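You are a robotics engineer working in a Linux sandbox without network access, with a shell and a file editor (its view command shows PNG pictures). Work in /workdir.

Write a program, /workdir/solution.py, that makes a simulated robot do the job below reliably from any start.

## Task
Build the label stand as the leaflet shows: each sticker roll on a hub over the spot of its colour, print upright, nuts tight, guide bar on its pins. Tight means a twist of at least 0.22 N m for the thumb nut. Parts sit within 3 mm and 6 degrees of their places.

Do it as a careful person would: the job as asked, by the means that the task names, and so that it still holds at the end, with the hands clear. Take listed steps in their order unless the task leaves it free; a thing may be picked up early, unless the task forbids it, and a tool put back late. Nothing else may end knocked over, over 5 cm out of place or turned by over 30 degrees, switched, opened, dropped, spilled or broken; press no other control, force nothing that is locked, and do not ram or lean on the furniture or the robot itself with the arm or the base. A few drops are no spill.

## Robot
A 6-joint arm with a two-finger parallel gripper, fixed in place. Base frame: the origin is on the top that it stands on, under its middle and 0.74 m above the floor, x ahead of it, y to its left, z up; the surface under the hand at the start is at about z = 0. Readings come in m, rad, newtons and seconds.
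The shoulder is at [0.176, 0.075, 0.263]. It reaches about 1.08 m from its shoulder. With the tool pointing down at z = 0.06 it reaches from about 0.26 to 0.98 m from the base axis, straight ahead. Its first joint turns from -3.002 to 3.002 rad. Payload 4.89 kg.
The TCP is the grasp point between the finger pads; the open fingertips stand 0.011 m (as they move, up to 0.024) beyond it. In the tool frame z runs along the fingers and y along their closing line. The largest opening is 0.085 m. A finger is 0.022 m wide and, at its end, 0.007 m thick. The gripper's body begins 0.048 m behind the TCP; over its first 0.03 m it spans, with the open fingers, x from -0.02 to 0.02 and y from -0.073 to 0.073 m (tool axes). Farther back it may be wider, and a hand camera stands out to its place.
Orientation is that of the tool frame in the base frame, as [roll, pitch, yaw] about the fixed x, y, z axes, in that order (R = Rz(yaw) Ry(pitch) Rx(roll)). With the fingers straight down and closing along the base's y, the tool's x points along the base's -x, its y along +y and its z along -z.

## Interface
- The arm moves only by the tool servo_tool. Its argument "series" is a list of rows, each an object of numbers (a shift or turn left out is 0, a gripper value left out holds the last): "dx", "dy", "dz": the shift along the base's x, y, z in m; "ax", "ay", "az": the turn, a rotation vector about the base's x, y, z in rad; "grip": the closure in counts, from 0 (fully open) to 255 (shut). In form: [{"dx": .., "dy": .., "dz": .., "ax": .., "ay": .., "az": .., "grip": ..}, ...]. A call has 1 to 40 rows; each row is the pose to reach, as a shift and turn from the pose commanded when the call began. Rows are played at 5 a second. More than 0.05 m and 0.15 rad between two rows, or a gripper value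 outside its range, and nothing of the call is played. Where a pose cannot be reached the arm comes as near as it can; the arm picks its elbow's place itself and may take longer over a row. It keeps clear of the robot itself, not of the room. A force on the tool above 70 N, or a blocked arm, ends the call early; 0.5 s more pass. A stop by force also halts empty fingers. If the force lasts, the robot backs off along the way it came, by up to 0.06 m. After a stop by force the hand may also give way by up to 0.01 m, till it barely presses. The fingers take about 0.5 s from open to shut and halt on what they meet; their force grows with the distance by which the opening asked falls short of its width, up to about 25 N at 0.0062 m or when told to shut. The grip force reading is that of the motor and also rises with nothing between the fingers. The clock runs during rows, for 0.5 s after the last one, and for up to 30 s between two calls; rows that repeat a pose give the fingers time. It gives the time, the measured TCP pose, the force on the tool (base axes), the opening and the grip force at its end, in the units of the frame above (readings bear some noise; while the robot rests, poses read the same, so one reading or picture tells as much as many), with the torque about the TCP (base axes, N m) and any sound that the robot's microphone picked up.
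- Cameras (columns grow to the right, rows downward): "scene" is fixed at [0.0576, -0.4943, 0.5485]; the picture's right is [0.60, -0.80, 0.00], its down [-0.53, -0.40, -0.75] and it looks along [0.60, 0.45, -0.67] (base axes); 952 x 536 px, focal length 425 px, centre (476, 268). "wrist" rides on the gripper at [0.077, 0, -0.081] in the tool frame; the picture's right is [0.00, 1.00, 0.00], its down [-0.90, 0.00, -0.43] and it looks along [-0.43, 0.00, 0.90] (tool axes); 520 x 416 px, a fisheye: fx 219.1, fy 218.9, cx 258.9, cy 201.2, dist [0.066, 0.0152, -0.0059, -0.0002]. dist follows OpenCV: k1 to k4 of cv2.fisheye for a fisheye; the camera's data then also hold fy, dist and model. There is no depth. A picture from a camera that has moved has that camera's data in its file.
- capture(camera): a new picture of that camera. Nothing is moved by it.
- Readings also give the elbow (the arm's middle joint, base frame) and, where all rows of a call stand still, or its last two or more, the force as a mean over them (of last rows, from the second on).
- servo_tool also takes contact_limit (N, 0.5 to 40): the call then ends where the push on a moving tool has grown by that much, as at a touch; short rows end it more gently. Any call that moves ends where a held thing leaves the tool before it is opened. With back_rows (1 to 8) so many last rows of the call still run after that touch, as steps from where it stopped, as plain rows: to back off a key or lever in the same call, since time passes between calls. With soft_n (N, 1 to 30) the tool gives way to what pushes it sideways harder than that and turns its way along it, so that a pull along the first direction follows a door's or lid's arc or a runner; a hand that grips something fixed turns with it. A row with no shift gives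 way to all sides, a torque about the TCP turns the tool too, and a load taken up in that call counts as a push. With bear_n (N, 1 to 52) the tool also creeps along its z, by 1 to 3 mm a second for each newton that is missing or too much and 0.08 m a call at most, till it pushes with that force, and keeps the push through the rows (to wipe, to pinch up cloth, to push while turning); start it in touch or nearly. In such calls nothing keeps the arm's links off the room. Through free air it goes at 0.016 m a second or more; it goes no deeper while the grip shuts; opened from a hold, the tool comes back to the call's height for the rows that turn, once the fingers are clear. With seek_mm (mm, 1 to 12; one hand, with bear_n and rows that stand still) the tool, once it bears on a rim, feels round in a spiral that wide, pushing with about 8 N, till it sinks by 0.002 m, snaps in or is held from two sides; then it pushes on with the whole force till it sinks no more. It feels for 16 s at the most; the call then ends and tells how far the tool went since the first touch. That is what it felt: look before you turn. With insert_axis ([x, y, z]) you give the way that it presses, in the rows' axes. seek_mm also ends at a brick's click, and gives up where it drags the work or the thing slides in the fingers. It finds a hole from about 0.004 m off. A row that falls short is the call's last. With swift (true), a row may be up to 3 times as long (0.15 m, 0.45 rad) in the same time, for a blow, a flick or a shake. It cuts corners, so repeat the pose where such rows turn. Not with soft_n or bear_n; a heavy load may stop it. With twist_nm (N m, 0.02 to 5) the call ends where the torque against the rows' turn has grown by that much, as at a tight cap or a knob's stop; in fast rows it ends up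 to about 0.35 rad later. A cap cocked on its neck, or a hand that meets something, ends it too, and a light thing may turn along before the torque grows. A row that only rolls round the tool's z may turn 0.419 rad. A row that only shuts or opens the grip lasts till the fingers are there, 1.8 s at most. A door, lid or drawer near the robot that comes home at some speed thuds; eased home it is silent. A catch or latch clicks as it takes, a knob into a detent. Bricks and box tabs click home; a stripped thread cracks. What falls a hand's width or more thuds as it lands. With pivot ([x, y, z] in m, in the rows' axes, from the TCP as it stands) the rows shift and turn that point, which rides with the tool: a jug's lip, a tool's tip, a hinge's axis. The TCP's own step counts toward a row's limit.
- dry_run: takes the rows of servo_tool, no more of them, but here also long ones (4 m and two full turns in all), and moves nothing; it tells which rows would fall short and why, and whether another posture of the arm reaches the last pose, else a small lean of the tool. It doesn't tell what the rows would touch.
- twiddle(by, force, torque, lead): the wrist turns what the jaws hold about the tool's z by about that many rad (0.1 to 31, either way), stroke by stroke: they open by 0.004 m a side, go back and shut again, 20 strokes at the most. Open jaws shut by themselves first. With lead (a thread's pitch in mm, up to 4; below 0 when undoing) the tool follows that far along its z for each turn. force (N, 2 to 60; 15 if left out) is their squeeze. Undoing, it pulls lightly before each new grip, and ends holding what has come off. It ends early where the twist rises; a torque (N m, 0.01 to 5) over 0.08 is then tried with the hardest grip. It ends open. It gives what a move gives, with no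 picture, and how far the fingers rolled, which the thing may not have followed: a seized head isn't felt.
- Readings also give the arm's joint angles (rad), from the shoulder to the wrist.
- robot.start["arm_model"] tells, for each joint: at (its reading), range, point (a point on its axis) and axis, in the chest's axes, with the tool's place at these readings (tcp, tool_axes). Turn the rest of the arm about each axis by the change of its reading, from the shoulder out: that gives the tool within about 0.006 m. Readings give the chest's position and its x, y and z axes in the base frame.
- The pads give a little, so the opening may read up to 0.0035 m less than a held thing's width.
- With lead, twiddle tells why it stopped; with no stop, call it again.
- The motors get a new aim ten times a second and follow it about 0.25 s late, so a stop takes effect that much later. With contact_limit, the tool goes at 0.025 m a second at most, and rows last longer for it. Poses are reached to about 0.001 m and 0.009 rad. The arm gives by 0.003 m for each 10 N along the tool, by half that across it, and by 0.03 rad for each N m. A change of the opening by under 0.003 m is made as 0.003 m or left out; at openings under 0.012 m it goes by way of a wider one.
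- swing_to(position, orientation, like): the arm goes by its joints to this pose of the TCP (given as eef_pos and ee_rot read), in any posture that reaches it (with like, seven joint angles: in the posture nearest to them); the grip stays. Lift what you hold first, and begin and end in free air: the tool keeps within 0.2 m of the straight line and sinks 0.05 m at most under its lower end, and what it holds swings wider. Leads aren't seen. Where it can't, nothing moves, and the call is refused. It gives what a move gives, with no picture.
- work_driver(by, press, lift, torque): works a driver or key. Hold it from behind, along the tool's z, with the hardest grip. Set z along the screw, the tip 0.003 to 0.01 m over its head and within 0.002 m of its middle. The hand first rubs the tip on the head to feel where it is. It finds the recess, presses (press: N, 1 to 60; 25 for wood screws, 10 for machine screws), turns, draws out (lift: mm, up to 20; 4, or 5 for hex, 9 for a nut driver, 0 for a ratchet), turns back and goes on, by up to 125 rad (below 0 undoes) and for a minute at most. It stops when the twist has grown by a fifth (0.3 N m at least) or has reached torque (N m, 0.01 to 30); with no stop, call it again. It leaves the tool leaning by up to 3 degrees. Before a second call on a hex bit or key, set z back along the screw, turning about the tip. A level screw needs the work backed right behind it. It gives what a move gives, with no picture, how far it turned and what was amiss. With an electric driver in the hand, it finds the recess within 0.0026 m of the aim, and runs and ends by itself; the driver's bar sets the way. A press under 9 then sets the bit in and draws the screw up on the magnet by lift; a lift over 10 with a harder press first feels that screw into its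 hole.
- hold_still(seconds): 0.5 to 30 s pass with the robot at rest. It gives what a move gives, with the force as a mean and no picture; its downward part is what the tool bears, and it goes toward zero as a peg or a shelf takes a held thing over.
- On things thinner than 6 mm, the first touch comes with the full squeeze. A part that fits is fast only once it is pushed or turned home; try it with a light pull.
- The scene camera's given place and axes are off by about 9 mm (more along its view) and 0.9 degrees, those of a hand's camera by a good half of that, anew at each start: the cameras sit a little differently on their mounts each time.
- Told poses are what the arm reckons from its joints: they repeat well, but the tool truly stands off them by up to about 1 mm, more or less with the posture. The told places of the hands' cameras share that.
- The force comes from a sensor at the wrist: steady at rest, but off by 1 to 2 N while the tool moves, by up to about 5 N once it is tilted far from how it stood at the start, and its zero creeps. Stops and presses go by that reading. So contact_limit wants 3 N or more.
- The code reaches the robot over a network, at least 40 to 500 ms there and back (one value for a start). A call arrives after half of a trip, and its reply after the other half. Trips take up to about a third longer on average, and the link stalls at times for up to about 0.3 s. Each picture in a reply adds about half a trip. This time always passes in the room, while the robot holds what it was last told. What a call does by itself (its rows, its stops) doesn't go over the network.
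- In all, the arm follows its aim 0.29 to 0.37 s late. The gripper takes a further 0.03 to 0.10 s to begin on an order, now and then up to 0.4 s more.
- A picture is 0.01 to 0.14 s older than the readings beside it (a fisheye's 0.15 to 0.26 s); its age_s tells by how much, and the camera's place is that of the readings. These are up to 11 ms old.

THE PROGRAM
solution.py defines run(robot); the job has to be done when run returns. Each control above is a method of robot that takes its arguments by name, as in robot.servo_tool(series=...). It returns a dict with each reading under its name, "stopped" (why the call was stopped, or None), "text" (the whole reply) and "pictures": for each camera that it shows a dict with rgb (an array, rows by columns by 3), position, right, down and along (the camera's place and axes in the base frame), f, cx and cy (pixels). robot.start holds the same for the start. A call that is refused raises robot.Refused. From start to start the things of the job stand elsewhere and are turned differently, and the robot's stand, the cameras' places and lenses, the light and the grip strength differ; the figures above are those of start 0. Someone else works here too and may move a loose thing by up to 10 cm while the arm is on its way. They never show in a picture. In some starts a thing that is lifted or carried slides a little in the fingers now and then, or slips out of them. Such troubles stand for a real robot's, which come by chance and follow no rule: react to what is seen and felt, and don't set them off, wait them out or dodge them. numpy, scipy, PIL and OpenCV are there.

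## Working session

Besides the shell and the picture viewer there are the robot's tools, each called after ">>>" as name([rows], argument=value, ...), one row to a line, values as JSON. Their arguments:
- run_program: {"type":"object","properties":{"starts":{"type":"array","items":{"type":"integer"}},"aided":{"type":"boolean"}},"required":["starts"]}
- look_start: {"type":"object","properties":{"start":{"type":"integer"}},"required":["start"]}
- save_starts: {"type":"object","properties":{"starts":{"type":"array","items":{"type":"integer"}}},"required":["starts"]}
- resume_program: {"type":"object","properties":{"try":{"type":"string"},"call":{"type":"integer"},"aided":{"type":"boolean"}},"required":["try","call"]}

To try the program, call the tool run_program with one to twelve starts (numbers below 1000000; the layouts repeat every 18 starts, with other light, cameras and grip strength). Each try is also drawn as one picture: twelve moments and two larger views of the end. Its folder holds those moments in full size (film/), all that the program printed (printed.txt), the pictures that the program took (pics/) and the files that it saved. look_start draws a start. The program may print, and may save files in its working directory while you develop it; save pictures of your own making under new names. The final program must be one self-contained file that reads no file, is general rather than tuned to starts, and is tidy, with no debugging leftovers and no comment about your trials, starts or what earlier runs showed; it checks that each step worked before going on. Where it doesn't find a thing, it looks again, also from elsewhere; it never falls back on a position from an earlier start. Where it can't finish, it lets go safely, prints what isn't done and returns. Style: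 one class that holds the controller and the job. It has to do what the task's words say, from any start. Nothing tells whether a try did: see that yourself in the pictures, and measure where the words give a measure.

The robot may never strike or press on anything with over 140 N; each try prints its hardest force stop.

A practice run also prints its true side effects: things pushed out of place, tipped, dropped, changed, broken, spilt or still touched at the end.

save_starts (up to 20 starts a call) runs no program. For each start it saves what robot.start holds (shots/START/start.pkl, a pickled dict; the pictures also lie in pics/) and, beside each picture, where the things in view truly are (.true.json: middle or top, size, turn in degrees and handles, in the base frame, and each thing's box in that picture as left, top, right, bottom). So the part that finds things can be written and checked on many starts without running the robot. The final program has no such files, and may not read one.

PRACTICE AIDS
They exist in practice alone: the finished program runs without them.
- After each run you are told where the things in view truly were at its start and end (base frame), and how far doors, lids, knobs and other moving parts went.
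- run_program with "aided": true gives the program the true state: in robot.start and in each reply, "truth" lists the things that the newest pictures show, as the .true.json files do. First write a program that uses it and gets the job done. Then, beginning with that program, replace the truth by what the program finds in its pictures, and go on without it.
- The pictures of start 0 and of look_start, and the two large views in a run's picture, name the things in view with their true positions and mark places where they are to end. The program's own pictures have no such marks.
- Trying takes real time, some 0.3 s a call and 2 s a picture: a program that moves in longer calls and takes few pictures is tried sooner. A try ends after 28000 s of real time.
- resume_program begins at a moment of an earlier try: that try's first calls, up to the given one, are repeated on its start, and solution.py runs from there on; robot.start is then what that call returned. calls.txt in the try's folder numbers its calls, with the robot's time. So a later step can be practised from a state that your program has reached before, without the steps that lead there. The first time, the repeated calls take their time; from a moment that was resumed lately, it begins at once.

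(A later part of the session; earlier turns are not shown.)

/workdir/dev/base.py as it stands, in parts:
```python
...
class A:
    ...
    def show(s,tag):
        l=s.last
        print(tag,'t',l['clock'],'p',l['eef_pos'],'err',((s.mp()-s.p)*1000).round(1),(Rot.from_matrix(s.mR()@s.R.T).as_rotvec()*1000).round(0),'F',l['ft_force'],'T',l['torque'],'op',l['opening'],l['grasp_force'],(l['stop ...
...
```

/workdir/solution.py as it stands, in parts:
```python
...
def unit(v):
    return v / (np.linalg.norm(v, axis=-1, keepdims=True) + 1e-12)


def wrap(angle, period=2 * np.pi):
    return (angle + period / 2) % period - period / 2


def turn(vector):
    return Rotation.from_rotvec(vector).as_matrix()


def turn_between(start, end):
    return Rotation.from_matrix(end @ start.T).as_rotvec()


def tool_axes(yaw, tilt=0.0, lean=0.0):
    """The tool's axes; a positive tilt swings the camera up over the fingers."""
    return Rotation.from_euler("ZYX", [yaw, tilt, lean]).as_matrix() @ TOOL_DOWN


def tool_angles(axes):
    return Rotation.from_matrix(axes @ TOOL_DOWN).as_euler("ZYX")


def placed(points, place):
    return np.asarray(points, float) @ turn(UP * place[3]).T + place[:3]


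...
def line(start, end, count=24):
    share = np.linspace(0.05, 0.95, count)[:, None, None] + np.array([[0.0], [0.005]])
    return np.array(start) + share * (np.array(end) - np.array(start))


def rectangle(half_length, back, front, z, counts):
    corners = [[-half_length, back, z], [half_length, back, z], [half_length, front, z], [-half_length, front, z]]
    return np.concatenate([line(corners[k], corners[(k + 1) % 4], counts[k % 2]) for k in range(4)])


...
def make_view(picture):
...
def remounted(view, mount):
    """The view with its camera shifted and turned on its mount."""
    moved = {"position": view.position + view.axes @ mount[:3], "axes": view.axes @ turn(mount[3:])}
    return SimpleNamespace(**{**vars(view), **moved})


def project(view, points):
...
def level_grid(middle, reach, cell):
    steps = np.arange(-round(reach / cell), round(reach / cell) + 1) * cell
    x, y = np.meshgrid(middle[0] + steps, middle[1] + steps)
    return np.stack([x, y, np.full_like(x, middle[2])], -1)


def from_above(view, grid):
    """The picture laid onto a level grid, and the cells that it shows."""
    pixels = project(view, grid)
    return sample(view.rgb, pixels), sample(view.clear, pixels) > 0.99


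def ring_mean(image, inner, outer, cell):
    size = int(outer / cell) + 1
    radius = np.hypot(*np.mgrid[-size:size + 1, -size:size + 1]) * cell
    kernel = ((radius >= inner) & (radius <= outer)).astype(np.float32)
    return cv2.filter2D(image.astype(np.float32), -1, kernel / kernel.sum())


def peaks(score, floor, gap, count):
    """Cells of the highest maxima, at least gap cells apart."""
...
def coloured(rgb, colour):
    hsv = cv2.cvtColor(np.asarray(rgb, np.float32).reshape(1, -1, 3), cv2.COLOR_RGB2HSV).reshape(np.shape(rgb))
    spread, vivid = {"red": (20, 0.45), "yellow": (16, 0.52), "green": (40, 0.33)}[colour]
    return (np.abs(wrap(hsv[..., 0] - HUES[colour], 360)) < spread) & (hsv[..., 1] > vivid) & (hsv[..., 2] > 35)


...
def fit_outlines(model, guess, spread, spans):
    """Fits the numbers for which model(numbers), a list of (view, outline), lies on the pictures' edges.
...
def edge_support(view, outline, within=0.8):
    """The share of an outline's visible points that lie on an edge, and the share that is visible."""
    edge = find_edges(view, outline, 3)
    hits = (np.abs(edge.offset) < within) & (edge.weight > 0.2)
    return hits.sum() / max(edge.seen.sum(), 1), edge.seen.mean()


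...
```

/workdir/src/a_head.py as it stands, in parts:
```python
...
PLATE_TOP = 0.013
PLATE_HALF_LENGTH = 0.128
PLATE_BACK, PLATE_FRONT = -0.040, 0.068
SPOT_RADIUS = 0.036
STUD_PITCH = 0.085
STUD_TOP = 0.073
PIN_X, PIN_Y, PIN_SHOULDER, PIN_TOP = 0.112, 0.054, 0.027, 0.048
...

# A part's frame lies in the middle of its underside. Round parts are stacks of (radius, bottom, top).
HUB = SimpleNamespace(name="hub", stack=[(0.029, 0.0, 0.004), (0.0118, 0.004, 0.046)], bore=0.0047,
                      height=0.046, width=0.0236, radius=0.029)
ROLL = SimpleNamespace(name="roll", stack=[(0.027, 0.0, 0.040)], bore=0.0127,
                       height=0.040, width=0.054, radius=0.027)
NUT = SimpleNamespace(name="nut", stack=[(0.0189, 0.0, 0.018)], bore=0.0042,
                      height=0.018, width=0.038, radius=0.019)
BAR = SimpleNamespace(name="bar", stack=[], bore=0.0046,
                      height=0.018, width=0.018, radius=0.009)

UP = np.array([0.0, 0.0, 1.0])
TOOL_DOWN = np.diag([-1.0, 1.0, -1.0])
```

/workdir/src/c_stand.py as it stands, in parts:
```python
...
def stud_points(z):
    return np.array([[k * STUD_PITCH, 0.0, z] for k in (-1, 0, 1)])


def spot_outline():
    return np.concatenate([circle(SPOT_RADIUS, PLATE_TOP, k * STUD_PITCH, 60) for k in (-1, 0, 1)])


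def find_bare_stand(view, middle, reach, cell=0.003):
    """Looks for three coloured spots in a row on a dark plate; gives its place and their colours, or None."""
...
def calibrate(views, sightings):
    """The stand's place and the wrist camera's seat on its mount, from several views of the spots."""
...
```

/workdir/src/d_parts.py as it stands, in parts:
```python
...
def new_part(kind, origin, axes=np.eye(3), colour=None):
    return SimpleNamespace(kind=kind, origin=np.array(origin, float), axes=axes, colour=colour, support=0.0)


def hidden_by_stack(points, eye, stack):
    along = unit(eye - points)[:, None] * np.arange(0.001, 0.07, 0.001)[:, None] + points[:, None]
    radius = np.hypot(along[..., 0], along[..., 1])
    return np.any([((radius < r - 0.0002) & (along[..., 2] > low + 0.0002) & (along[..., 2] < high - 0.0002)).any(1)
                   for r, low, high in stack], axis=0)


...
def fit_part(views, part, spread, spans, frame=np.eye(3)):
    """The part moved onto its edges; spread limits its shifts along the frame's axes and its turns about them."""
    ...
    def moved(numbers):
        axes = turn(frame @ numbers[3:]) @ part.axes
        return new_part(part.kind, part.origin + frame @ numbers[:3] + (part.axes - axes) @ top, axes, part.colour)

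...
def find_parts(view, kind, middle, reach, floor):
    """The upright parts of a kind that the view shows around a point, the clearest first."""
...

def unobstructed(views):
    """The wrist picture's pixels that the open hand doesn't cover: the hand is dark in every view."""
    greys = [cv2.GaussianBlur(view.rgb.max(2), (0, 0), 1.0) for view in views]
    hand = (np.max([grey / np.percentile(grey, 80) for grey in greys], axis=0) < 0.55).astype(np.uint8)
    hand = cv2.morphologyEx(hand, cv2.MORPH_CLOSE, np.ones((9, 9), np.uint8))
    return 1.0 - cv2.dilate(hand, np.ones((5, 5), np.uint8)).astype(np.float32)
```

View /workdir/view/a.png

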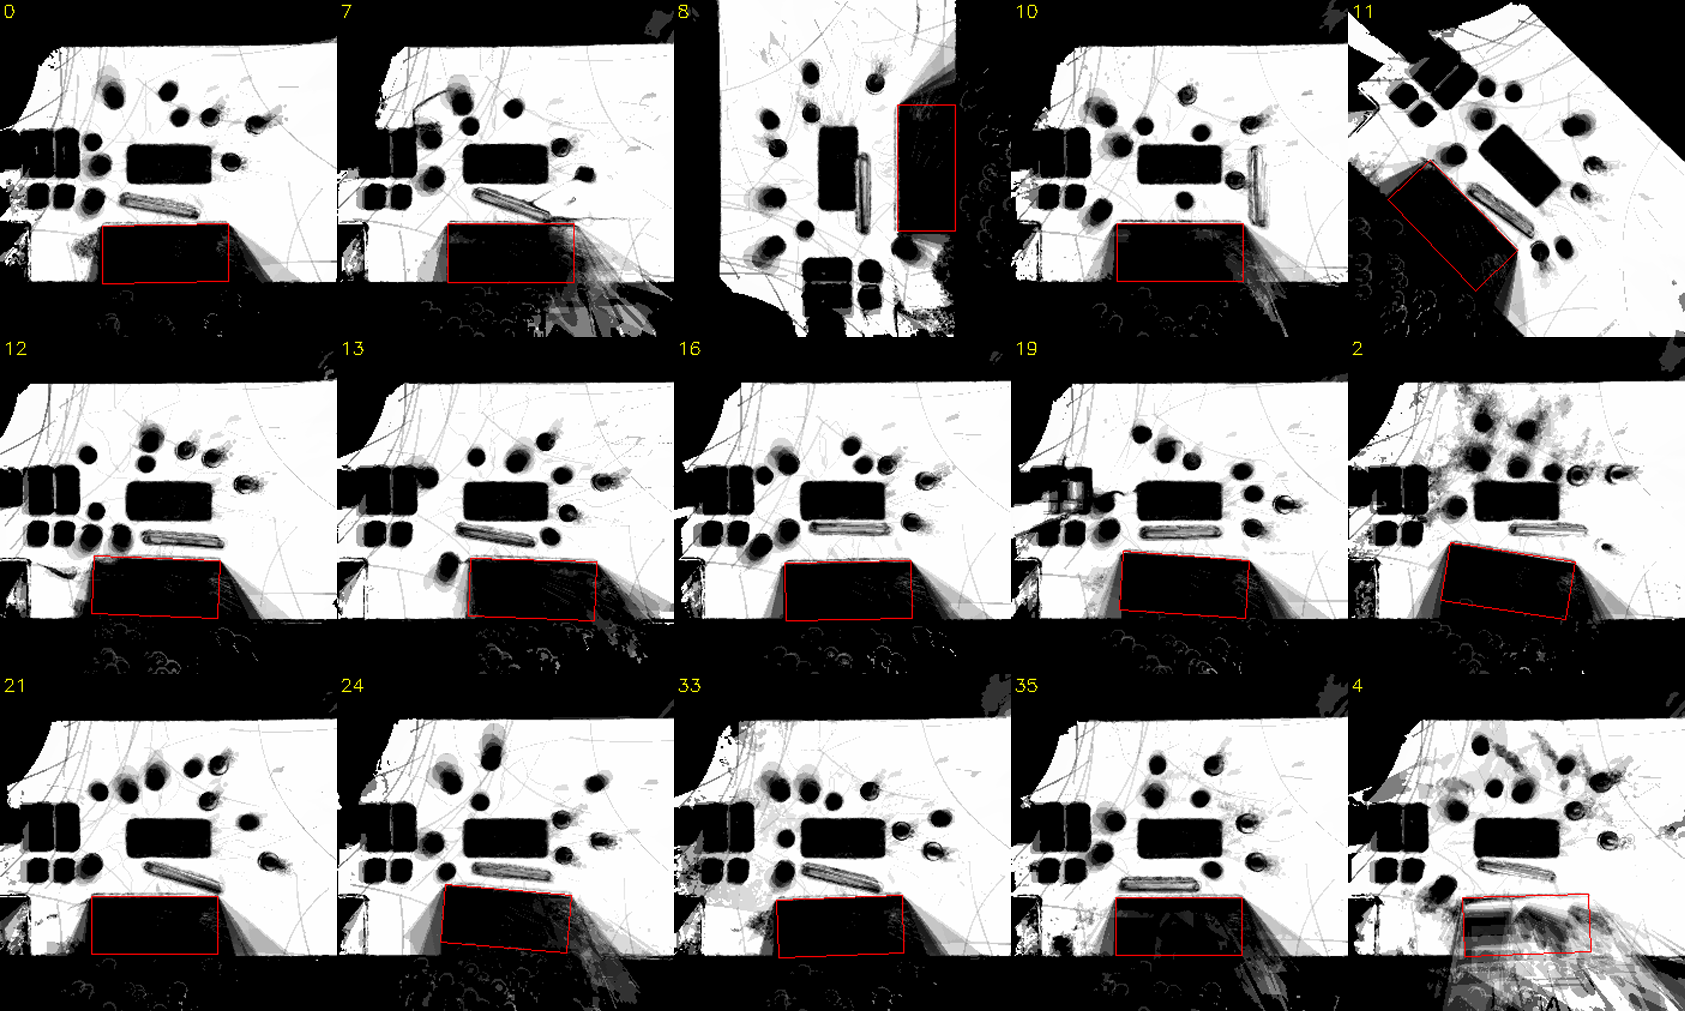

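```bash
cd /workdir; python3 - <<'E'
s=open('src/a_head.py').read()
i=s.index("# A part's frame");j=s.index('UP = np.array')
s=s[:i]+'''# A part's frame lies in the middle of its underside. Round parts are stacks of (radius, bottom, top).
# The fingertips reach down to tips; on the stand the bore meets its peg at entry, and the part rests at rest.
HUB = SimpleNamespace(name="hub", stack=[(0.029, 0.0, 0.004), (0.0118, 0.004, 0.046)], bore=0.0047, radius=0.029,
                      height=0.046, width=0.0236, tips=0.012, entry=STUD_TOP, rest=PLATE_TOP)
ROLL = SimpleNamespace(name="roll", stack=[(0.027, 0.0, 0.040)], bore=0.0127, radius=0.027,
                       height=0.040, width=0.054, tips=0.012, entry=0.059, rest=0.017)
NUT = SimpleNamespace(name="nut", stack=[(0.0189, 0.0, 0.018)], bore=0.0042, radius=0.019,
                      height=0.018, width=0.038, tips=0.0035, entry=STUD_TOP, rest=0.066)
BAR = SimpleNamespace(name="guide bar", stack=[], bore=0.0046, radius=0.009,
                      height=0.018, width=0.018, tips=0.006, entry=PIN_TOP, rest=PIN_SHOULDER)
NUT_SEAT = 0.059
NUT_PITCH_MM = 1.25
NUT_TORQUE = 0.34

FULL_OPENING = 0.0853
HOVER_Z = 0.135
SURVEY_Z = 0.31
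MAP_CELL = 0.004
TALL = 0.28

'''+s[j:]
open('src/a_head.py','w').write(s)
E
cat >> src/c_stand.py <<'E'
def stand_outline():
    return np.concatenate([spot_outline(), rectangle(PLATE_HALF_LENGTH, PLATE_BACK, PLATE_FRONT, PLATE_TOP, (48, 24))])


def track_stand(view, place, parts, spans=(5, 2.5, 1.5)):
    """The stand's place near a known one, and how well the edges that the parts leave in view bear it out."""
    outline = stand_outline()
    for part in parts:
        if part.kind is not BAR:
            points, eye = ((p - part.origin) @ part.axes for p in (placed(outline[:, 0], place), view.position))
            grown = [(radius + 0.003, low, high + 0.003) for radius, low, high in part.kind.stack]
            outline = outline[~hidden_by_stack(points, eye, grown)]
    place = fit_outlines(lambda trial: [(view, placed(outline, trial))], place, [0.002, 0.002, 0.0, 0.01], spans)
    support, seen = edge_support(view, placed(outline, place))
    return place, support * (seen * len(outline) > 60)


def find_moved_stand(view, place, colours, cell=0.003):
    """Rough places near the old one where the stand's outline and the rims of its spots show."""
    grid = level_grid(place[:3] + UP * PLATE_TOP, 0.3, cell)
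    rgb, shown = from_above(view, grid)
    edges = np.clip(np.hypot(*np.gradient(np.log(cv2.GaussianBlur(rgb.max(2), (0, 0), 1.0) + 8))), 0, 0.1) * 10 * shown
    rims = [ring_mean(coloured(rgb, colour), 0.030, SPOT_RADIUS, cell) for colour in colours]
    found = []
    for yaw in place[3] + np.arange(-0.8, 0.8, 0.04):
        def summed(image, points, yaw=yaw):
            kernel = np.zeros((105, 105), np.float32)
            columns, rows = np.round(placed(points, np.array([0, 0, 0, yaw]))[:, :2] / cell + 52).astype(int).T
            kernel[rows, columns] = 1.0
            return cv2.filter2D(image.astype(np.float32), -1, kernel / kernel.sum())

        score = summed(edges, stand_outline()[:, 0])
        score += sum(summed(rim, stud[None]) for rim, stud in zip(rims, stud_points(0.0))) / 3
        found += [(score[at], np.r_[grid[at][:2], place[2], yaw]) for at in peaks(score, 0.5, 1, 1)]
    return [guess for _, guess in sorted(found, key=lambda item: -item[0])[:4]]


E
sed -i 's/np.arange(0.001, 0.07, 0.001)/np.arange(0.001, 0.14, 0.001)/' src/d_parts.py
cat > src/e_map.py <<'E'
# ---------------------------------------------------------------- room for the hand

def bare_table(view, grid, sure):
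    """The grid's cells that look like the table does at most of the sure cells, and the cells in view."""
    rgb, shown = from_above(view, grid)
    if (sure & shown).sum() < 500:
        return np.zeros((2, *shown.shape), bool)
    shade = np.log(cv2.GaussianBlur(rgb, (0, 0), 0.7) + 8)
    shade -= np.median(shade[sure & shown], axis=0)
    light = shade.mean(2)
    tint = np.linalg.norm(shade - light[..., None], axis=2)
    rough = np.hypot(*np.gradient(light))
    plain = (tint < 0.035 + 0.03 * np.abs(light)) & (light > -0.8) & (rough < 0.06)
    sunlit = (light > 0.1) & ((shade[..., 0] > shade[..., 2] - 0.02) | (rgb[..., 0] > 240))
    return shown & (plain | sunlit), shown


def clutter_heights(views, grid, place, known):
    """A height for whatever else takes up the table: wide things count as tall, narrow ones as low."""
    x, y, _ = np.moveaxis((grid - place[:3]) @ turn(UP * place[3]), -1, 0)
    sure = (np.abs(x) < 0.25) & (np.abs(y - 0.05) < 0.17) & ~known
    bare, shown = np.sum([bare_table(view, grid, sure) for view in views], axis=0)

    def wider_than(mask, width):
        disc = cv2.getStructuringElement(cv2.MORPH_ELLIPSE, (round(width / MAP_CELL) | 1,) * 2)
        return cv2.morphologyEx(mask.astype(np.uint8), cv2.MORPH_OPEN, disc)

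    taken = wider_than((bare < 0.5 * shown + 0.01) & (distance_to(known) > 0.01), 0.012) > 0
    return np.where(distance_to(wider_than(taken, 0.15) > 0) < 0.035, TALL, 0.03) * taken


def distance_to(mask):
    """Each cell's distance from the mask; negative inside of it."""
    outside, inside = (cv2.distanceTransform(m.astype(np.uint8), cv2.DIST_L2, 5) for m in (~mask, mask))
    return np.clip((outside - inside) * MAP_CELL, -1.0, 1.0)


def part_heights(part, grid):
    """The height that a part takes up over each cell."""
    kind = part.kind
    if kind is BAR:
        pieces = [([-PIN_X, 0, kind.radius], [PIN_X, 0, kind.radius], 0.012)]
    else:
        pieces = [(UP * low, UP * high, radius) for radius, low, high in kind.stack]
    heights = np.zeros(grid.shape[:2])
    for start, end, radius in pieces:
        start, end = np.array([start, end]) @ part.axes.T + part.origin
        offset, along = (grid - start)[..., :2], (end - start)[:2]
        share = np.clip(offset @ along / (along @ along + 1e-9), 0, 1)
        top = max(start[2], end[2]) + radius * np.hypot(*unit(end - start)[:2])
        heights = np.maximum(heights, top * (np.linalg.norm(offset - share[..., None] * along, axis=-1) < radius))
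    return heights


def fingertip_reach(opening):
    """How far the fingertips stand beyond the TCP: they swing on links of 57 mm."""
    return np.sqrt(0.057 ** 2 - (opening / 2 - 0.006) ** 2) - 0.033


def hand_balls(opening):
    """The hand as balls (x, y, z, radius) in the tool's frame: fingertips, linkages, camera and wrist."""
    half, tip = opening / 2, fingertip_reach(opening)
    fingers = [[(x * 0.007, y * (half + 0.004), tip - 0.004, 0.005), (x * 0.006, y * (half + 0.016), -0.028, 0.014),
                (0.0, y * 0.055, -0.062, 0.022)] for x, y in product((-1, 1), repeat=2)]
    return np.concatenate(fingers + [[(0.085, 0, -0.095, 0.035), (-0.055, 0, -0.14, 0.035), (0, 0, -0.11, 0.045),
                                      (0, 0, -0.2, 0.05)]])


def grip_point(kind, origin, axes):
    """Where the TCP has to be to take an upright part with the tool's axes so."""
    tips = origin[2] + kind.tips
    middle = np.r_[origin[:2], (tips + origin[2] + kind.height) / 2]
    height = tips - fingertip_reach(kind.width) * axes[2, 2] + 0.011 * abs(axes[2, 0])
    towards_camera = 0.008 * unit(axes[:, 0] * [1, 1, 0]) * (kind is BAR)
    return middle + axes[:, 2] * (height - middle[2]) / axes[2, 2] + towards_camera


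E
cat > src/z_job.py <<'E'
# ---------------------------------------------------------------- the controller and the job

class LabelStandBuilder:
    """Steps raise RuntimeError where they didn't work; build() then clears up and takes them again."""

    def __init__(self, robot):
        self.robot = robot
        self.reading = robot.start
        self.aim, self.aim_axes = self.position, self.axes
        model = robot.start["arm_model"]
        points, axes = np.array(model["point"]), np.array(model["axis"])
        self.arm = SimpleNamespace(
            root=points[0] + robot.start["chest position"], aside=(points[6] - points[0]) @ axes[1],
            length=np.linalg.norm(np.cross(np.diff(points[[1, 3, 4]], axis=0), axes[1]), axis=1).sum(),
            wrist=(points[6] - points[5]) @ axes[5], hand=(model["tcp"] - points[5]) @ axes[6])
        wrist = make_view(robot.start["pictures"]["wrist"])
        self.eye, self.gaze = (wrist.position - self.position) @ self.axes, wrist.axes[:, 2] @ self.axes
        self.mount = np.zeros(6)
        self.open_view = wrist.clear
        self.place = self.colours = self.grid = self.clutter = None
        self.loose = []     # parts on the table, in the robot's frame
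        self.fitted = {}    # parts on the stand, in the stand's frame
        self.held = None    # the part in the fingers, in the tool's frame

    # ------------------------------------------------------------ moving

    @property
    def position(self):
        return np.array(self.reading["eef_pos"], float)

    @property
    def axes(self):
        return Rotation.from_euler("xyz", self.reading["ee_rot"]).as_matrix()

    def posture(self, position, axes):
        """The first and last joints' angles and the share of its length that the arm spans, for a tool pose."""
        wrist = position - self.arm.hand * axes[:, 2] - self.arm.root
        heading = np.arctan2(wrist[1], wrist[0]) - np.arcsin(min(1.0, self.arm.aside / np.hypot(*wrist[:2])))
        across = np.array([-np.sin(heading), np.cos(heading), 0.0])
        outward = unit(np.cross(axes[:, 2], across))
        forearm_end = wrist - self.arm.wrist * outward - self.arm.aside * across
        return SimpleNamespace(heading=heading, roll=np.arctan2(outward @ axes[:, 1], -outward @ axes[:, 0]),
                               stretch=np.linalg.norm(forearm_end) / self.arm.length,
                               forearm_end=forearm_end + self.arm.root)

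    def reachable(self, position, axes):
        posture = self.posture(position, axes)
        return 0.15 < posture.stretch < 0.99 and abs(posture.roll) < 2.85

    def within_reach(self, position, axes):
        """The point nearest to this one, towards or away from the robot, that leaves the elbow well bent."""
        position = np.array(position, float)
        for _ in range(100):
            stretch = self.posture(position, axes).stretch
            if 0.25 < stretch < 0.98:
                break
            position[:2] += np.sign(0.6 - stretch) * 0.005 * unit((position - self.arm.root)[:2])
        return position

    def unwound(self, position, axes):
        """The tool's yaw, tilt and lean, with the yaw counted the way that the last joint takes."""
        angles, posture = tool_angles(axes), self.posture(position, axes)
        angles[0] = posture.heading - posture.roll + wrap(angles[0] - posture.heading + posture.roll)
        return angles

    def play(self, poses, **options):
        """Plays tool poses as rows; tells whether they were stopped."""
        rows = [dict(zip(("dx", "dy", "dz", "ax", "ay", "az"),
                         map(float, np.r_[position - self.aim, turn_between(self.aim_axes, axes)])))
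                for position, axes in poses]
        self.reading = self.robot.servo_tool(series=rows, **options)
        stopped = bool(self.reading["stopped"])
        self.aim, self.aim_axes = poses[-1]
        if stopped or np.linalg.norm(self.aim - self.position) > 0.002:
            self.aim, self.aim_axes = self.position, self.axes
        if self.held and self.reading["opening"] < 0.5 * min(self.held.kind.width, self.held.kind.height):
            name, self.held = self.held.kind.name, None
            raise RuntimeError(f"the {name} slipped out of the fingers")
        return stopped

    def move(self, position, axes=None, step=0.04):
        """Goes straight through free air."""
        position, axes = np.array(position, float), self.aim_axes if axes is None else axes
        first, last = self.unwound(self.aim, self.aim_axes), self.unwound(position, axes)
        count = int(max(np.linalg.norm(position - self.aim) / step, np.abs(last - first).sum() / 0.14)) + 1
        shares = np.r_[(np.arange(count) + 0.5) / count, 1.0, 1.0]
        poses = [(self.aim + share * (position - self.aim), tool_axes(*(first + share * (last - first))))
                 for share in shares]
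        for start in range(0, len(poses), 20):
            if self.play(poses[start:start + 20]):
                raise RuntimeError(f"a move was stopped: {self.reading['stopped']}")
        if np.linalg.norm(position - self.position) > 0.004:
            raise RuntimeError("the arm fell short of a pose")

    def settle(self, position, axes):
        """Goes to a pose and trims away what the arm misses it by."""
        self.move(position, axes, step=0.02)
        for _ in range(3):
            shift, twist = position - self.position, turn_between(self.axes, axes)
            if np.hypot(*shift[:2]) < 0.0003 and abs(twist[2]) < 0.002:
                break
            self.play([(self.aim + 0.8 * shift, turn(0.8 * twist) @ self.aim_axes)])
            self.aim, self.aim_axes = position, axes

    def lower(self, z, force=5.0):
        """Goes straight down to a height or to a touch; tells whether it touched."""
        heights = np.linspace(self.aim[2], z, min(40, int(abs(self.aim[2] - z) / 0.004) + 2))[1:]
        return self.play([(np.r_[self.aim[:2], height], self.aim_axes) for height in heights], contact_limit=force)

    def rise(self, z=HOVER_Z):
        if self.aim[2] < z:
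            self.move(np.r_[self.aim[:2], z], step=0.025)

    def travel(self, position, axes):
        """Goes level to a pose in the air; wide turns are made over the stand, where the hand has room."""
        height = max(self.aim[2], position[2])
        self.rise(min(height, HOVER_Z))
        if np.abs(self.unwound(position, axes) - self.unwound(self.aim, self.aim_axes)).max() > 0.3:
            if np.linalg.norm(self.aim[:2] - self.place[:2]) > 0.1:
                self.move(self.within_reach(np.r_[self.place[:2], height], self.aim_axes))
            if np.linalg.norm(position[:2] - self.place[:2]) > 0.1:
                self.move(self.within_reach(np.r_[self.place[:2], height], axes), axes)
        if height > position[2] + 0.002:
            self.move(self.within_reach(np.r_[position[:2], height], axes), axes)
        self.move(position, axes)

    def set_fingers(self, opening):
        closure = float(np.clip(round(255 * (1 - opening / FULL_OPENING)), 0, 255))
        self.reading = self.robot.servo_tool(series=[{"grip": closure}] * 2)

    def let_go(self, gap=0.014):
        self.held = None
        self.set_fingers(self.reading["opening"] + gap)

    # ------------------------------------------------------------ looking

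    def look(self):
        """A wrist picture, with the pixels that the hand covers marked."""
        view = remounted(make_view(self.robot.capture(camera="wrist")["pictures"]["wrist"]), self.mount)
        view.clear = self.open_view.copy()
        opening = self.reading["opening"]
        if opening < 0.08:
            half, tip = opening / 2 + 0.001, fingertip_reach(opening) + 0.001
            for side in (-1, 1):
                corners = np.array([(x, side * y, z) for x in (-0.012, 0.012) for y, z in (
                    (half, tip), (half + 0.008, tip), (half + 0.03, -0.02), (0.075, -0.06), (0.016, -0.07))])
                pixels = project(view, corners @ self.axes.T + self.position).astype(np.int32)
                cv2.fillConvexPoly(view.clear, cv2.convexHull(pixels), 0.0)
        return view

    def heading_to(self, point):
        return np.arctan2(point[1] - self.arm.root[1], point[0] - self.arm.root[0])

    def look_down_on(self, point, yaw):
        """Takes a picture from high over a point."""
        axes = tool_axes(yaw)
        self.rise()
        if self.aim[2] < SURVEY_Z - 0.01:
            self.move(self.within_reach(np.r_[self.aim[:2], SURVEY_Z], self.aim_axes))
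        self.move(self.within_reach(np.r_[point[:2] - (axes @ self.eye)[:2], SURVEY_Z], axes), axes)
        return self.look()

    def look_around(self, wide=False):
        """Pictures of the table all round the stand."""
        corners = [(-0.2, 0.15, 0), (-0.2, -0.08, 0), (0.2, -0.08, 0), (0.2, 0.15, 0)]
        rim = [(0.34, 0.1, 0), (0.3, -0.12, 0), (0.0, -0.1, 0), (-0.3, -0.12, 0), (-0.25, 0.25, 0), (0.05, 0.28, 0)]
        points = placed(rim if wide else corners, self.place)
        return [self.look_down_on(point, self.heading_to(point) - 1.2 * wide) for point in points]

    def first_sight_of_stand(self):
        for camera in ("scene", "wrist"):
            sighting = find_bare_stand(make_view(self.robot.start["pictures"][camera]), self.arm.root, 1.1)
            if sighting:
                yield sighting
        heading = self.heading_to(self.robot.start["eef_pos"])
        for swing in (0.0, 0.4, -0.4, 0.8, -0.8):
            point = self.arm.root + turn(UP * (heading + swing)) @ [0.42, 0.0, 0.0]
            views = [self.look_down_on(point, heading + swing),
                     make_view(self.robot.capture(camera="scene")["pictures"]["scene"])]
            yield from filter(None, (find_bare_stand(view, self.arm.root, 1.1) for view in views))

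    def study_stand(self, sighting):
        """Looks at the bare stand from several sides, which also tells how the wrist camera really sits."""
        yaw = self.heading_to(sighting.place)
        views = [self.look_down_on(sighting.place[:3] - turn(UP * yaw) @ [0.08, 0.0, 0.0], yaw)]
        for swing, tilt in ((1.5, 0.45), (1.2, -0.1), (-0.3, -0.1), (-1.6, 0.0), (-2.2, 0.5)):
            sighting = find_bare_stand(views[-1], sighting.place, 0.35)
            if not sighting:
                return False
            axes = tool_axes(yaw + swing, tilt)
            position = sighting.place[:3] + UP * PLATE_TOP - axes @ (self.eye + 0.25 * self.gaze)
            self.move(self.within_reach(position, axes), axes)
            views.append(self.look())
        self.place, self.colours = sighting.place, sighting.colours
        views += self.look_around()
        self.open_view = unobstructed(views)
        seen = []
        for view in views:
            view.clear = self.open_view
            sighting = find_bare_stand(view, self.place, 0.35)
            if sighting and np.linalg.norm(sighting.place[:2] - self.place[:2]) < 0.03:
                seen.append((view, sighting))
        if len(seen) < 8:
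            return False
        place, mount, support = calibrate(*zip(*seen))
        if support < 0.7:
            return False
        self.place, self.mount = place, mount
        self.grid = level_grid(place[:3], 0.6, MAP_CELL)
        self.take_stock([remounted(view, mount) for view in views])
        return True

    def on_stand(self):
        axes = turn(UP * self.place[3])
        return [new_part(part.kind, placed(part.origin, self.place), axes, part.colour)
                for part in self.fitted.values()]

    def in_hand(self):
        return new_part(self.held.kind, self.position + self.axes @ self.held.origin, self.axes @ self.held.axes,
                        self.held.colour)

    def note_held(self, part):
        self.held = new_part(part.kind, (part.origin - self.position) @ self.axes, self.axes.T @ part.axes, part.colour)

    def follow_stand(self, view):
        """Updates the stand's place, as it is loose; tells whether the view shows it."""
        old = self.place
        for widen in (False, True):
            for self.place in find_moved_stand(view, old, self.colours) if widen else [old]:
                for spans in ((8, 5, 2.5), (2.5, 1.5)) if widen else ((5, 2.5, 1.5),):
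                    parts = self.on_stand() + ([self.in_hand()] if self.held else [])
                    self.place, support = track_stand(view, self.place, parts, spans)
                if support > 0.75:
                    return True
        self.place = old
        return False

    def note_loose(self, view, kind, middle, reach):
        """Adds the loose parts of a kind that the view shows to the known ones, and gives them."""
        def on_stand(part):
            ray = unit(part.origin + UP * kind.height - view.position)
            return any(np.linalg.norm(np.cross(other.origin + UP * kind.height - view.position, ray)) < 0.015
                       for other in self.on_stand() if other.kind is kind)

        found = [part for part in find_parts(view, kind, middle, reach, self.place[2]) if not on_stand(part)]
        for part in reversed(found):
            self.loose = [other for other in self.loose if other.kind is not kind
                          or np.linalg.norm(other.origin - part.origin) > 0.03] + [part]
        return found

    def take_stock(self, views):
        self.loose = []
        for view, kind in product(views, (HUB, ROLL, NUT, BAR)):
            self.note_loose(view, kind, view.position, 0.8 * view.position[2])
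        self.clutter = clutter_heights(views, self.grid, self.place, self.known_heights() > 0)

    def survey(self, wide=False):
        self.set_fingers(FULL_OPENING)
        views = self.look_around(wide)
        if not any(self.follow_stand(view) for view in reversed(views)):
            raise RuntimeError("the stand is not to be seen")
        self.take_stock(views)

    def measure_held(self, view):
        """Finds how the part sits in the fingers now."""
        part = find_held(view, self.in_hand(), self.axes)
        if part is None:
            raise RuntimeError(f"the {self.held.kind.name} is not seen in the fingers")
        self.note_held(part)

    # ------------------------------------------------------------ planning

    def known_heights(self, without=None):
        local = (self.grid - self.place[:3]) @ turn(UP * self.place[3])
        x, y = np.abs(local[..., 0]), local[..., 1]
        layers = [PLATE_TOP * ((x < PLATE_HALF_LENGTH) & (y > PLATE_BACK) & (y < PLATE_FRONT)),
                  PIN_TOP * (np.hypot(x - PIN_X, y - PIN_Y) < 0.008),
                  STUD_TOP * (np.minimum(np.hypot(x, y), np.hypot(x - STUD_PITCH, y)) < 0.006)]
        parts = [part for part in self.loose + self.on_stand() if part is not without]
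        return np.max(layers + [part_heights(part, self.grid) for part in parts], axis=0)

    def roomiest(self, poses, opening, without=None):
        """Of several tool poses, the one in reach that leaves the hand most room and needs least turning."""
        heights = np.maximum(self.known_heights(without), self.clutter)
        levels = np.array([0.002, 0.015, 0.032, 0.05, 0.09])
        rooms = np.array([distance_to(heights > level) for level in levels])
        balls = hand_balls(opening)
        yaw = self.unwound(self.aim, self.aim_axes)[0]

        def room(points, level):
            cells = np.round((points - self.grid[0, 0]) / MAP_CELL).astype(int).clip(0, len(self.grid) - 1)
            return rooms[level, cells[..., 1], cells[..., 0]]

        def cost(pose):
            position, axes = pose
            centres, radii = balls[:, :3] @ axes.T + position, balls[:, 3]
            gaps = room(centres, np.maximum(np.searchsorted(levels, centres[:, 2] - radii) - 1, 0)) - radii
            crowding = np.sum(np.clip(1 - gaps / (0.01 + 0.5 * radii), 0, None) ** 2)
            overhang = max(0.0, -room(self.posture(position, axes).forearm_end, -1)) / 0.03
            turning = abs(self.unwound(position, axes)[0] - yaw)
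            return crowding + overhang ** 2 + 0.1 * turning + 12 * np.arccos(min(1.0, -axes[2, 2]))

        poses = [(position, axes) for position, axes in poses
                 if self.reachable(position, axes) and self.reachable(np.r_[position[:2], HOVER_Z], axes)]
        if not poses:
            raise RuntimeError("a place is out of the arm's reach")
        return min(poses, key=cost)

    def plan_grip(self, part):
        """The tool's axes for taking an upright part; far ones are reached with the tool tilted."""
        if part.kind is BAR:
            yaws = np.arctan2(part.axes[1, 0], part.axes[0, 0]) + np.array([0.0, np.pi])
        else:
            yaws = np.linspace(0, 2 * np.pi, 48, endpoint=False)
        options = [tool_axes(yaw, tilt) for yaw, tilt in product(yaws, (0.0, 0.15, 0.3, 0.45, 0.6, 0.75))]
        poses = [(grip_point(part.kind, part.origin, axes), axes) for axes in options]
        return self.roomiest(poses, part.kind.width + 0.014, without=part)[1]

    def pose_for(self, origin, swing=0.0):
        """The tool's pose that holds the part upright at a point, swung about the vertical."""
        axis = self.in_hand().axes[:, 2]
        righting = unit(np.cross(axis, UP)) * np.arccos(np.clip(axis[2], -1, 1))
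        axes = turn(UP * swing) @ turn(righting) @ self.axes
        if self.held.kind is BAR:
            along = axes @ self.held.axes[:, 0]
            axes = turn(UP * wrap(self.place[3] - np.arctan2(along[1], along[0]), np.pi)) @ axes
        return origin - axes @ self.held.origin, axes

    # ------------------------------------------------------------ handling

    def choose(self, kind, colour):
        for wide in (None, False, True):
            if wide is not None:
                self.survey(wide)
            parts = [part for part in self.loose if part.kind is kind and part.colour == colour]
            if parts:
                return min(parts, key=lambda part: np.linalg.norm(part.origin - self.arm.root))
        raise RuntimeError(f"no loose {kind.name} is to be seen")

    def fetch(self, kind, colour):
        """Takes a part from the table, looking at it again on the way in case that it was moved."""
        for _ in range(6):
            part = self.choose(kind, colour)
            axes = self.plan_grip(part)
            self.travel(np.r_[grip_point(kind, part.origin, axes)[:2], HOVER_Z], axes)
            self.loose = [other for other in self.loose if other is not part]
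            for seen in self.note_loose(self.look(), kind, part.origin, 0.16):
                if (np.linalg.norm(seen.origin - part.origin) < 0.01 and abs(seen.axes[:, 0] @ part.axes[:, 1]) < 0.05
                        and seen.colour == colour and self.grip(seen, axes)):
                    return
        raise RuntimeError(f"the {kind.name} could not be taken")

    def grip(self, part, axes):
        kind = part.kind
        if kind is BAR:
            axes = turn(UP * wrap(tool_angles(part.axes @ TOOL_DOWN)[0] - tool_angles(axes)[0], np.pi)) @ axes
        spread = [0.003, 0.003, 0.0, 0.0, 0.0, 0.02 * (kind is BAR)]
        self.set_fingers(kind.width + 0.014)
        self.move(grip_point(kind, part.origin, axes) + UP * (HUB.height + 0.006 - kind.tips), axes, step=0.025)
        seen = fit_part([self.look()], part, spread, (6, 3, 1.5))
        if seen.support > 0.5:
            target = grip_point(kind, seen.origin, axes)
            self.move(np.r_[target[:2], self.aim[2]])
            self.lower(target[2])
            if self.position[2] < target[2] + 0.002:
                self.set_fingers(0.0)
                if abs(self.reading["opening"] - kind.width + 0.001) < 0.004:
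                    self.loose = [other for other in self.loose if other is not part]
                    self.note_held(fit_part([self.look()], seen, spread, (6, 3, 1.5)))
                    return True
                self.set_fingers(kind.width + 0.014)
        self.rise()
        self.set_fingers(FULL_OPENING)
        return False

    def carry_over(self, seat):
        """Brings the held part over a point in the stand's frame, clear of everything on the stand."""
        kind = self.held.kind
        clear = np.r_[seat[:2], NUT_SEAT + NUT.height + 0.014]
        self.rise(self.pose_for(placed(clear, self.place))[0][2])
        self.measure_held(self.look())
        swings = np.linspace(-np.pi, np.pi, 24, endpoint=False)
        position, axes = self.roomiest([self.pose_for(placed(seat, self.place), swing) for swing in swings],
                                       kind.width + 0.014)
        self.travel(position + clear - seat, axes)

    def line_up(self, seat):
        """Holds the part just over its peg, by what the camera shows of both."""
        above = np.r_[seat[:2], self.held.kind.entry + 0.005]
        for _ in range(5):
            view = self.look()
            self.measure_held(view)
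            if not self.follow_stand(view):
                raise RuntimeError("the stand is not where it was")
            position, axes = self.pose_for(placed(above, self.place))
            near = np.linalg.norm(position - self.position) < 0.002
            if not near:
                self.move(np.r_[position[:2], max(position[2], self.aim[2])], axes, step=0.02)
                self.lower(position[2])
            else:
                self.settle(position, axes)
                return
        raise RuntimeError(f"the {self.held.kind.name} could not be lined up")

    def slide_on(self, seat):
        """Lowers the held part over its peg, feeling for the bore if need be, and lets it go."""
        kind = self.held.kind
        # The linkage would meet the middle nut, so the bar slides the last of its way by itself.
        aim = self.place[2] + seat[2] + (0.005 if kind is BAR else -0.003)

        def entered():
            self.lower(self.aim[2] + aim - self.in_hand().origin[2])
            return self.place[2] + kind.entry - self.in_hand().origin[2] > min(0.012, 0.7 * (kind.entry - kind.rest))

        if not entered():
            self.play([(self.aim, self.aim_axes)] * 3, bear_n=8, seek_mm=3)
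            self.aim, self.aim_axes = self.position, self.axes
            if not entered():
                raise RuntimeError(f"the {kind.name} didn't go over its peg")
        self.let_go(0.007 if kind is BAR else 0.014)

    def height_on_stand(self, kind, colour, seat):
        """Looks how high a part sits over its seat; None where it isn't seen there."""
        self.rise(HOVER_Z + 0.02)
        self.set_fingers(FULL_OPENING)
        view = self.look()
        if not self.follow_stand(view):
            raise RuntimeError("the stand is not where it was")
        home = placed(seat, self.place)
        fits = [fit_part([view], new_part(kind, home + UP * rise, turn(UP * self.place[3]), colour),
                         [0.0003, 0.0003, 0.004, 0.0, 0.0, 0.0], (4, 2, 1.5)) for rise in (0.0, 0.006)]
        best = max(fits, key=lambda part: part.support)
        if best.support < 0.45 or np.linalg.norm((best.origin - home)[:2]) > 0.003:
            return None
        return best.origin[2] - home[2]

    def tighten(self, seat):
        """Runs the nut down its thread, from an upright tool on the stud's axis, till it is tight."""
        stud = placed(seat, self.place)
        axes = tool_axes(self.posture(stud, TOOL_DOWN).heading + 1.2)
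        target = grip_point(NUT, stud, axes)
        self.rise(target[2] + 0.03)
        self.settle(target + UP * 0.03, axes)
        self.follow_stand(self.look())
        target = grip_point(NUT, placed(seat, self.place), axes)
        self.settle(target + UP * 0.02, axes)
        if self.lower(target[2]):
            raise RuntimeError("the fingers didn't get round the nut")
        for _ in range(3):
            self.reading = self.robot.twiddle(by=6 * np.pi, force=15, torque=NUT_TORQUE, lead=NUT_PITCH_MM)
            self.aim, self.aim_axes = self.position, self.axes
            if self.reading["stopped"]:
                break
        if "torque asked" not in (self.reading["stopped"] or ""):
            raise RuntimeError("the nut didn't come tight")

    def press_bar_home(self):
        """Feels with the fingertips, between the rolls, that the bar lies on both shoulders."""
        self.rise(0.11)
        self.set_fingers(0.0)
        for x in (-0.5 * STUD_PITCH, 0.5 * STUD_PITCH):
            top = placed([x, PIN_Y, BAR.rest + BAR.height + fingertip_reach(0.0)], self.place)
            self.move(top + UP * 0.025)
            if not self.lower(top[2] - 0.004) or abs(self.position[2] - top[2]) > 0.002:
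                raise RuntimeError("the guide bar doesn't lie on its pins' shoulders")
            self.rise(top[2] + 0.025)

    def fit(self, kind, index):
        """Puts one part in its place and checks it there."""
        colour = self.colours[index] if kind is ROLL else None
        seat = np.array([0.0, PIN_Y, kind.rest]) if kind is BAR else stud_points(kind.rest)[index]
        self.fetch(kind, colour)
        self.carry_over(seat)
        self.line_up(seat)
        self.slide_on(seat)
        self.fitted[kind.name, index] = new_part(kind, seat, colour=colour)
        if kind is NUT:
            self.tighten(seat)
            seat[2] = NUT_SEAT
            self.fitted[kind.name, index] = new_part(kind, seat, colour=colour)
        if kind is BAR:
            self.press_bar_home()
        height = self.height_on_stand(kind, colour, seat)
        if height is None or abs(height) > 0.0025:
            raise RuntimeError(f"the {kind.name} doesn't sit in its place")

    def build(self):
        self.set_fingers(FULL_OPENING)
        if not any(self.study_stand(sighting) for sighting in self.first_sight_of_stand()):
            raise RuntimeError("the stand was not found")
        for kind, index in [*product((HUB, ROLL, NUT), range(3)), (BAR, 1)]:
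            self.fit(kind, index)
        self.rise(0.25)
        print("The label stand is built.")


def run(robot):
    LabelStandBuilder(robot).build()
E
python3 - <<'E'
s=open('/workdir/src/d_parts.py').read()
s=s.replace('''def unobstructed(''','''def find_held(view, part, tool):
    """The held part near where it was: between the pads it can slide, and turn about their closing line."""
    twist = 0.01 * (part.kind is BAR)
    firm = fit_part([view], part, [0.0003, 0.0003, 0.0, 0.0, 0.0, twist], (2, 1.5), tool)
    free = [0.003, 0.0003, 0.003, 0.003, 0.1, twist]
    best = fit_part([view], fit_part([view], part, free, (8, 5, 3), tool), free, (2, 1.5), tool)
    if max(firm.support, best.support) < 0.7:
        for x, z, angle in product((-0.007, 0.0, 0.007), (0.0, 0.007), (-0.25, 0.0, 0.25)):
            guess = new_part(part.kind, part.origin + tool @ [x, 0, z], turn(tool[:, 1] * angle) @ part.axes, part.colour)
            trial = fit_part([view], fit_part([view], guess, free, (8, 5, 3), tool), free, (2, 1.5), tool)
            best = max(best, trial, key=lambda fitted: fitted.support)
    if firm.support > best.support - 0.05:
        best = firm
    return best if best.support > 0.5 else None


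def unobstructed(''')
open('/workdir/src/d_parts.py','w').write(s)
E
cat > dev/trace.py <<'E'


# ======================= development harness (not part of the final program)
import pickle as _pk, traceback as _tb, functools as _ft
np.set_printoptions(suppress=True, linewidth=200)
_LOG=[];_PICS=[]
_NAMES={'hub':'roll hub','roll':'sticker roll','nut':'thumb nut','guide bar':'guide bar'}
def _log(*a): _LOG.append(' '.join(map(str,a)))
class _Proxy:
    def __init__(s,r): s._r=r; s.start=r.start; s.Refused=r.Refused; s.n=0; s.job=None; s.truth=None
    def __getattr__(s,name):
        f=getattr(s._r,name)
        def call(**kw):
            r=f(**kw); s.n+=1
            if name=='capture':
                s.truth=r.get('truth'); _log(f'  #{s.n} capture pic{len(_PICS)}')
                j=s.job;p=dict(r['pictures'][kw['camera']]);p.update(n=s.n,truth=s.truth,reading={k:j.reading[k] for k in('eef_pos','ee_rot','opening')},mount=j.mount,place=j.place,held=j.held and (j.held.kind.name,j.held.origin,j.held.axes,j.held.colour));_PICS.append(p)
            else:
                ex={k:v for k,v in r.items() if k not in ('text','clock','eef_pos','ee_rot','ft_force','torque','opening','grasp_force','elbow','chest position','chest axes','truth','pictures',"joints allow a turn about the tool's z of",'joint angles','mean force','stopped') and not k.startswith('stopped')}
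                _log(f'  #{s.n} t{r["clock"]}',name[:5],{k:v for k,v in kw.items() if k!='series'} or '',(np.array(r['eef_pos'])*1000).round(1),np.degrees(tool_angles(Rotation.from_euler('xyz',r['ee_rot']).as_matrix())).round(1),'F',r['ft_force'],'op',r['opening'],(r['stopped'] or '')[:70],ex or '')
            return r
        return call
def _desc(p): return f'{p.kind.name} {p.colour or ""} o{(p.origin*1000).round(1)} z{p.axes[:,2].round(3)} s{p.support:.2f}'
def _fmt(a):
    if isinstance(a,SimpleNamespace): return _desc(a) if hasattr(a,'kind') else getattr(a,'name','')
    if isinstance(a,np.ndarray): return str(np.degrees(tool_angles(a)).round(1)) if a.shape==(3,3) else str(a.round(4))
    if isinstance(a,(list,tuple)): return '['+', '.join(map(_fmt,a))+']'
    return str(a)
def _wrap(name,after=None):
    f=getattr(LabelStandBuilder,name,None)
    if f is None: return
    def g(self,*a,**k):
        if not after: _log('>',name,*map(_fmt,a))
        try: r=f(self,*a,**k)
        except RuntimeError as e: _log('!!',name,e); raise
        if after: _log('=',name,_fmt(r),after(self))
        return r
    setattr(LabelStandBuilder,name,g)
def _held(j):
    p=j.in_hand();c=p.origin+p.axes[:,2]*p.kind.height/2
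    T=[t for t in (j.robot.truth or []) if t['name']==_NAMES[p.kind.name]]
    t=min(T,key=lambda t:np.linalg.norm(t['centre']-c)) if T else None
    return _desc(j.held)+f' tilt{np.degrees(np.arccos(min(1,p.axes[2,2]))):.1f}'+(f' TRUE d{((c-t["centre"])*1000).round(1)} tilt{t["tilt"]}' if t else '')
for _n in ('fit','fetch','grip','carry_over','line_up','slide_on','tighten','press_bar_home','survey','set_down','stand_up','recover','rescue'): _wrap(_n)
_wrap('measure_held',_held);_wrap('follow_stand',lambda j:f'{(j.place[:3]*1000).round(2)} {np.degrees(j.place[3]):.2f}');_wrap('height_on_stand',lambda j:'')
_wrap('take_stock',lambda j:'\n    '+'\n    '.join(map(_desc,j.loose)))
def run(robot):
    px=_Proxy(robot);job=px.job=LabelStandBuilder(px)
    try: job.build()
    except Exception: print(_tb.format_exc()[-600:])
    finally:
        open('log.txt','w').write('\n'.join(_LOG)+'\n')
        _pk.dump(dict(pics=_PICS,open_view=job.open_view,clutter=job.clutter,grid=job.grid),open('data.pkl','wb'))
E
cat > build.sh <<'E'
#!/bin/bash
# build.sh [extra dev files]: concatenates src/*.py (+ extras) into solution.py
cd /workdir; cat src/*.py "$@" > solution.py; python3 -m py_compile solution.py && echo built
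E
chmod +x build.sh; ./build.sh dev/trace.py
```

```text
built
```

>>> run_program(starts=[0,7], aided=true)

```text
start 0: the program ran to its end; ended at 164 s after 83 calls; force stops 0; side effects: none; picture: runs/008_start0/film.png
truly, at the start (base frame, m): roll hub middle [1.02, -0.089, 0.023], turned 78.0 degrees; sticker roll middle [0.507, -0.223, 0.02], turned 74.0 degrees; roll hub middle [0.867, -0.065, 0.023], turned -44.0 degrees; sticker roll middle [0.485, -0.337, 0.02], turned 102.0 degrees; roll hub middle [0.937, -0.212, 0.023], turned 53.0 degrees; sticker roll middle [0.551, -0.004, 0.02], turned -45.0 degrees; guide bar middle [0.695, -0.356, 0.009], turned -11.0 degrees; thumb nut middle [0.766, -0.067, 0.009], turned -15.0 degrees; thumb nut middle [0.48, -0.148, 0.009], turned 74.0 degrees; thumb nut middle [0.729, 0.017, 0.009], turned 44.0 degrees; battery pack middle [0.385, -0.325, 0.011], turned 176.0 degrees; leaflet middle [0.72, -0.518, 0.133], turned -179.0 degrees; battery pack middle [0.3, -0.325, 0.011], turned 179.0 degrees; handheld scanner middle [0.395, -0.185, 0.011], turned -179.0 degrees; handheld scanner middle [0.31, -0.185, 0.011], turned -178.0 degrees; label stand base middle [0.73, -0.22, 0.037], turned -180.0 degrees
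truly, at the end (base frame, m): roll hub middle [1.02, -0.089, 0.023], turned 78.0 degrees; sticker roll middle [0.507, -0.223, 0.02], turned 74.0 degrees; roll hub middle [0.645, -0.234, 0.036], turned -60.0 degrees; sticker roll middle [0.485, -0.337, 0.02], turned 102.0 degrees; roll hub middle [0.73, -0.234, 0.036], turned -37.0 degrees; sticker roll middle [0.551, -0.004, 0.02], turned -45.0 degrees; guide bar middle [0.695, -0.356, 0.009], turned -11.0 degrees; thumb nut middle [0.766, -0.067, 0.009], turned -15.0 degrees; thumb nut middle [0.48, -0.148, 0.009], turned 74.0 degrees; thumb nut middle [0.729, 0.017, 0.009], turned 44.0 degrees; label stand base middle [0.73, -0.22, 0.037], turned 180.0 degrees; leaflet middle [0.72, -0.518, 0.133], turned -179.0 degrees; handheld scanner middle [0.395, -0.185, 0.011], turned -179.0 degrees; battery pack middle [0.385, -0.325, 0.011], turned 176.0 degrees; handheld scanner middle [0.31, -0.185, 0.011], turned -178.0 degrees
Traceback (most recent call last):
  File "solution.py", line 1077, in run
    try: job.build()
         ~~~~~~~~~^^
  File "solution.py", line 1022, in build
    self.fit(kind, index)
    ~~~~~~~~^^^^^^^^^^^^^
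  File "solution.py", line 1062, in g
    try: r=f(self,*a,**k)
           ~^^^^^^^^^^^^^
  File "solution.py", line 1015, in fit
    raise RuntimeError(f"the {kind.name} doesn't sit in its place")
RuntimeError: the hub doesn't sit in its place

start 7: the program ran to its end; ended at 370 s after 223 calls; force stops 0; side effects: none; picture: runs/008_start7/film.png
truly, at the start (base frame, m): roll hub middle [0.726, -0.353, 0.023], turned 129.0 degrees; sticker roll middle [0.285, -0.136, 0.02], turned 166.0 degrees; roll hub middle [0.866, -0.262, 0.023], turned 97.0 degrees; sticker roll middle [0.294, -0.267, 0.02], turned -173.0 degrees; roll hub middle [0.713, -0.165, 0.023], turned 99.0 degrees; sticker roll middle [0.386, -0.024, 0.02], turned -11.0 degrees; guide bar middle [0.548, -0.351, 0.009], turned 161.0 degrees; thumb nut middle [0.792, -0.258, 0.009], turned 8.0 degrees; thumb nut middle [0.559, -0.039, 0.009], turned -76.0 degrees; thumb nut middle [0.414, -0.096, 0.009], turned -103.0 degrees; label stand base middle [0.53, -0.22, 0.037], turned -180.0 degrees
truly, at the end (base frame, m): roll hub middle [0.528, -0.235, 0.036], turned 39.0 degrees; sticker roll middle [0.612, -0.235, 0.037], turned -113.0 degrees; roll hub middle [0.612, -0.235, 0.036], turned 28.0 degrees; sticker roll middle [0.527, -0.235, 0.037], turned -173.0 degrees; roll hub middle [0.443, -0.235, 0.036], turned 101.0 degrees; sticker roll middle [0.444, -0.235, 0.037], turned -14.0 degrees; guide bar middle [0.548, -0.351, 0.009], turned 161.0 degrees; thumb nut middle [0.792, -0.258, 0.009], turned 8.0 degrees; thumb nut middle [0.559, -0.039, 0.009], turned -76.0 degrees; thumb nut middle [0.463, -0.201, 0.032], turned -11.0 degrees; label stand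 base middle [0.527, -0.221, 0.037], turned 180.0 degrees; handheld scanner middle [0.195, -0.185, 0.011], turned -179.0 degrees; battery pack middle [0.185, -0.325, 0.011], turned 176.0 degrees; leaflet middle [0.548, -0.516, 0.133], turned 180.0 degrees; handheld scanner middle [0.11, -0.185, 0.011], turned -178.0 degrees; battery pack middle [0.1, -0.325, 0.011], turned 179.0 degrees
ost recent call last):
  File "solution.py", line 1077, in run
    try: job.build()
         ~~~~~~~~~^^
  File "solution.py", line 1022, in build
    self.fit(kind, index)
    ~~~~~~~~^^^^^^^^^^^^^
  File "solution.py", line 1062, in g
    try: r=f(self,*a,**k)
           ~^^^^^^^^^^^^^
  File "solution.py", line 1008, in fit
    self.tighten(seat)
    ~~~~~~~~~~~~^^^^^^
  File "solution.py", line 1062, in g
    try: r=f(self,*a,**k)
           ~^^^^^^^^^^^^^
  File "solution.py", line 985, in tighten
    raise RuntimeError("the nut didn't come tight")
RuntimeError: the nut didn't come tight
```

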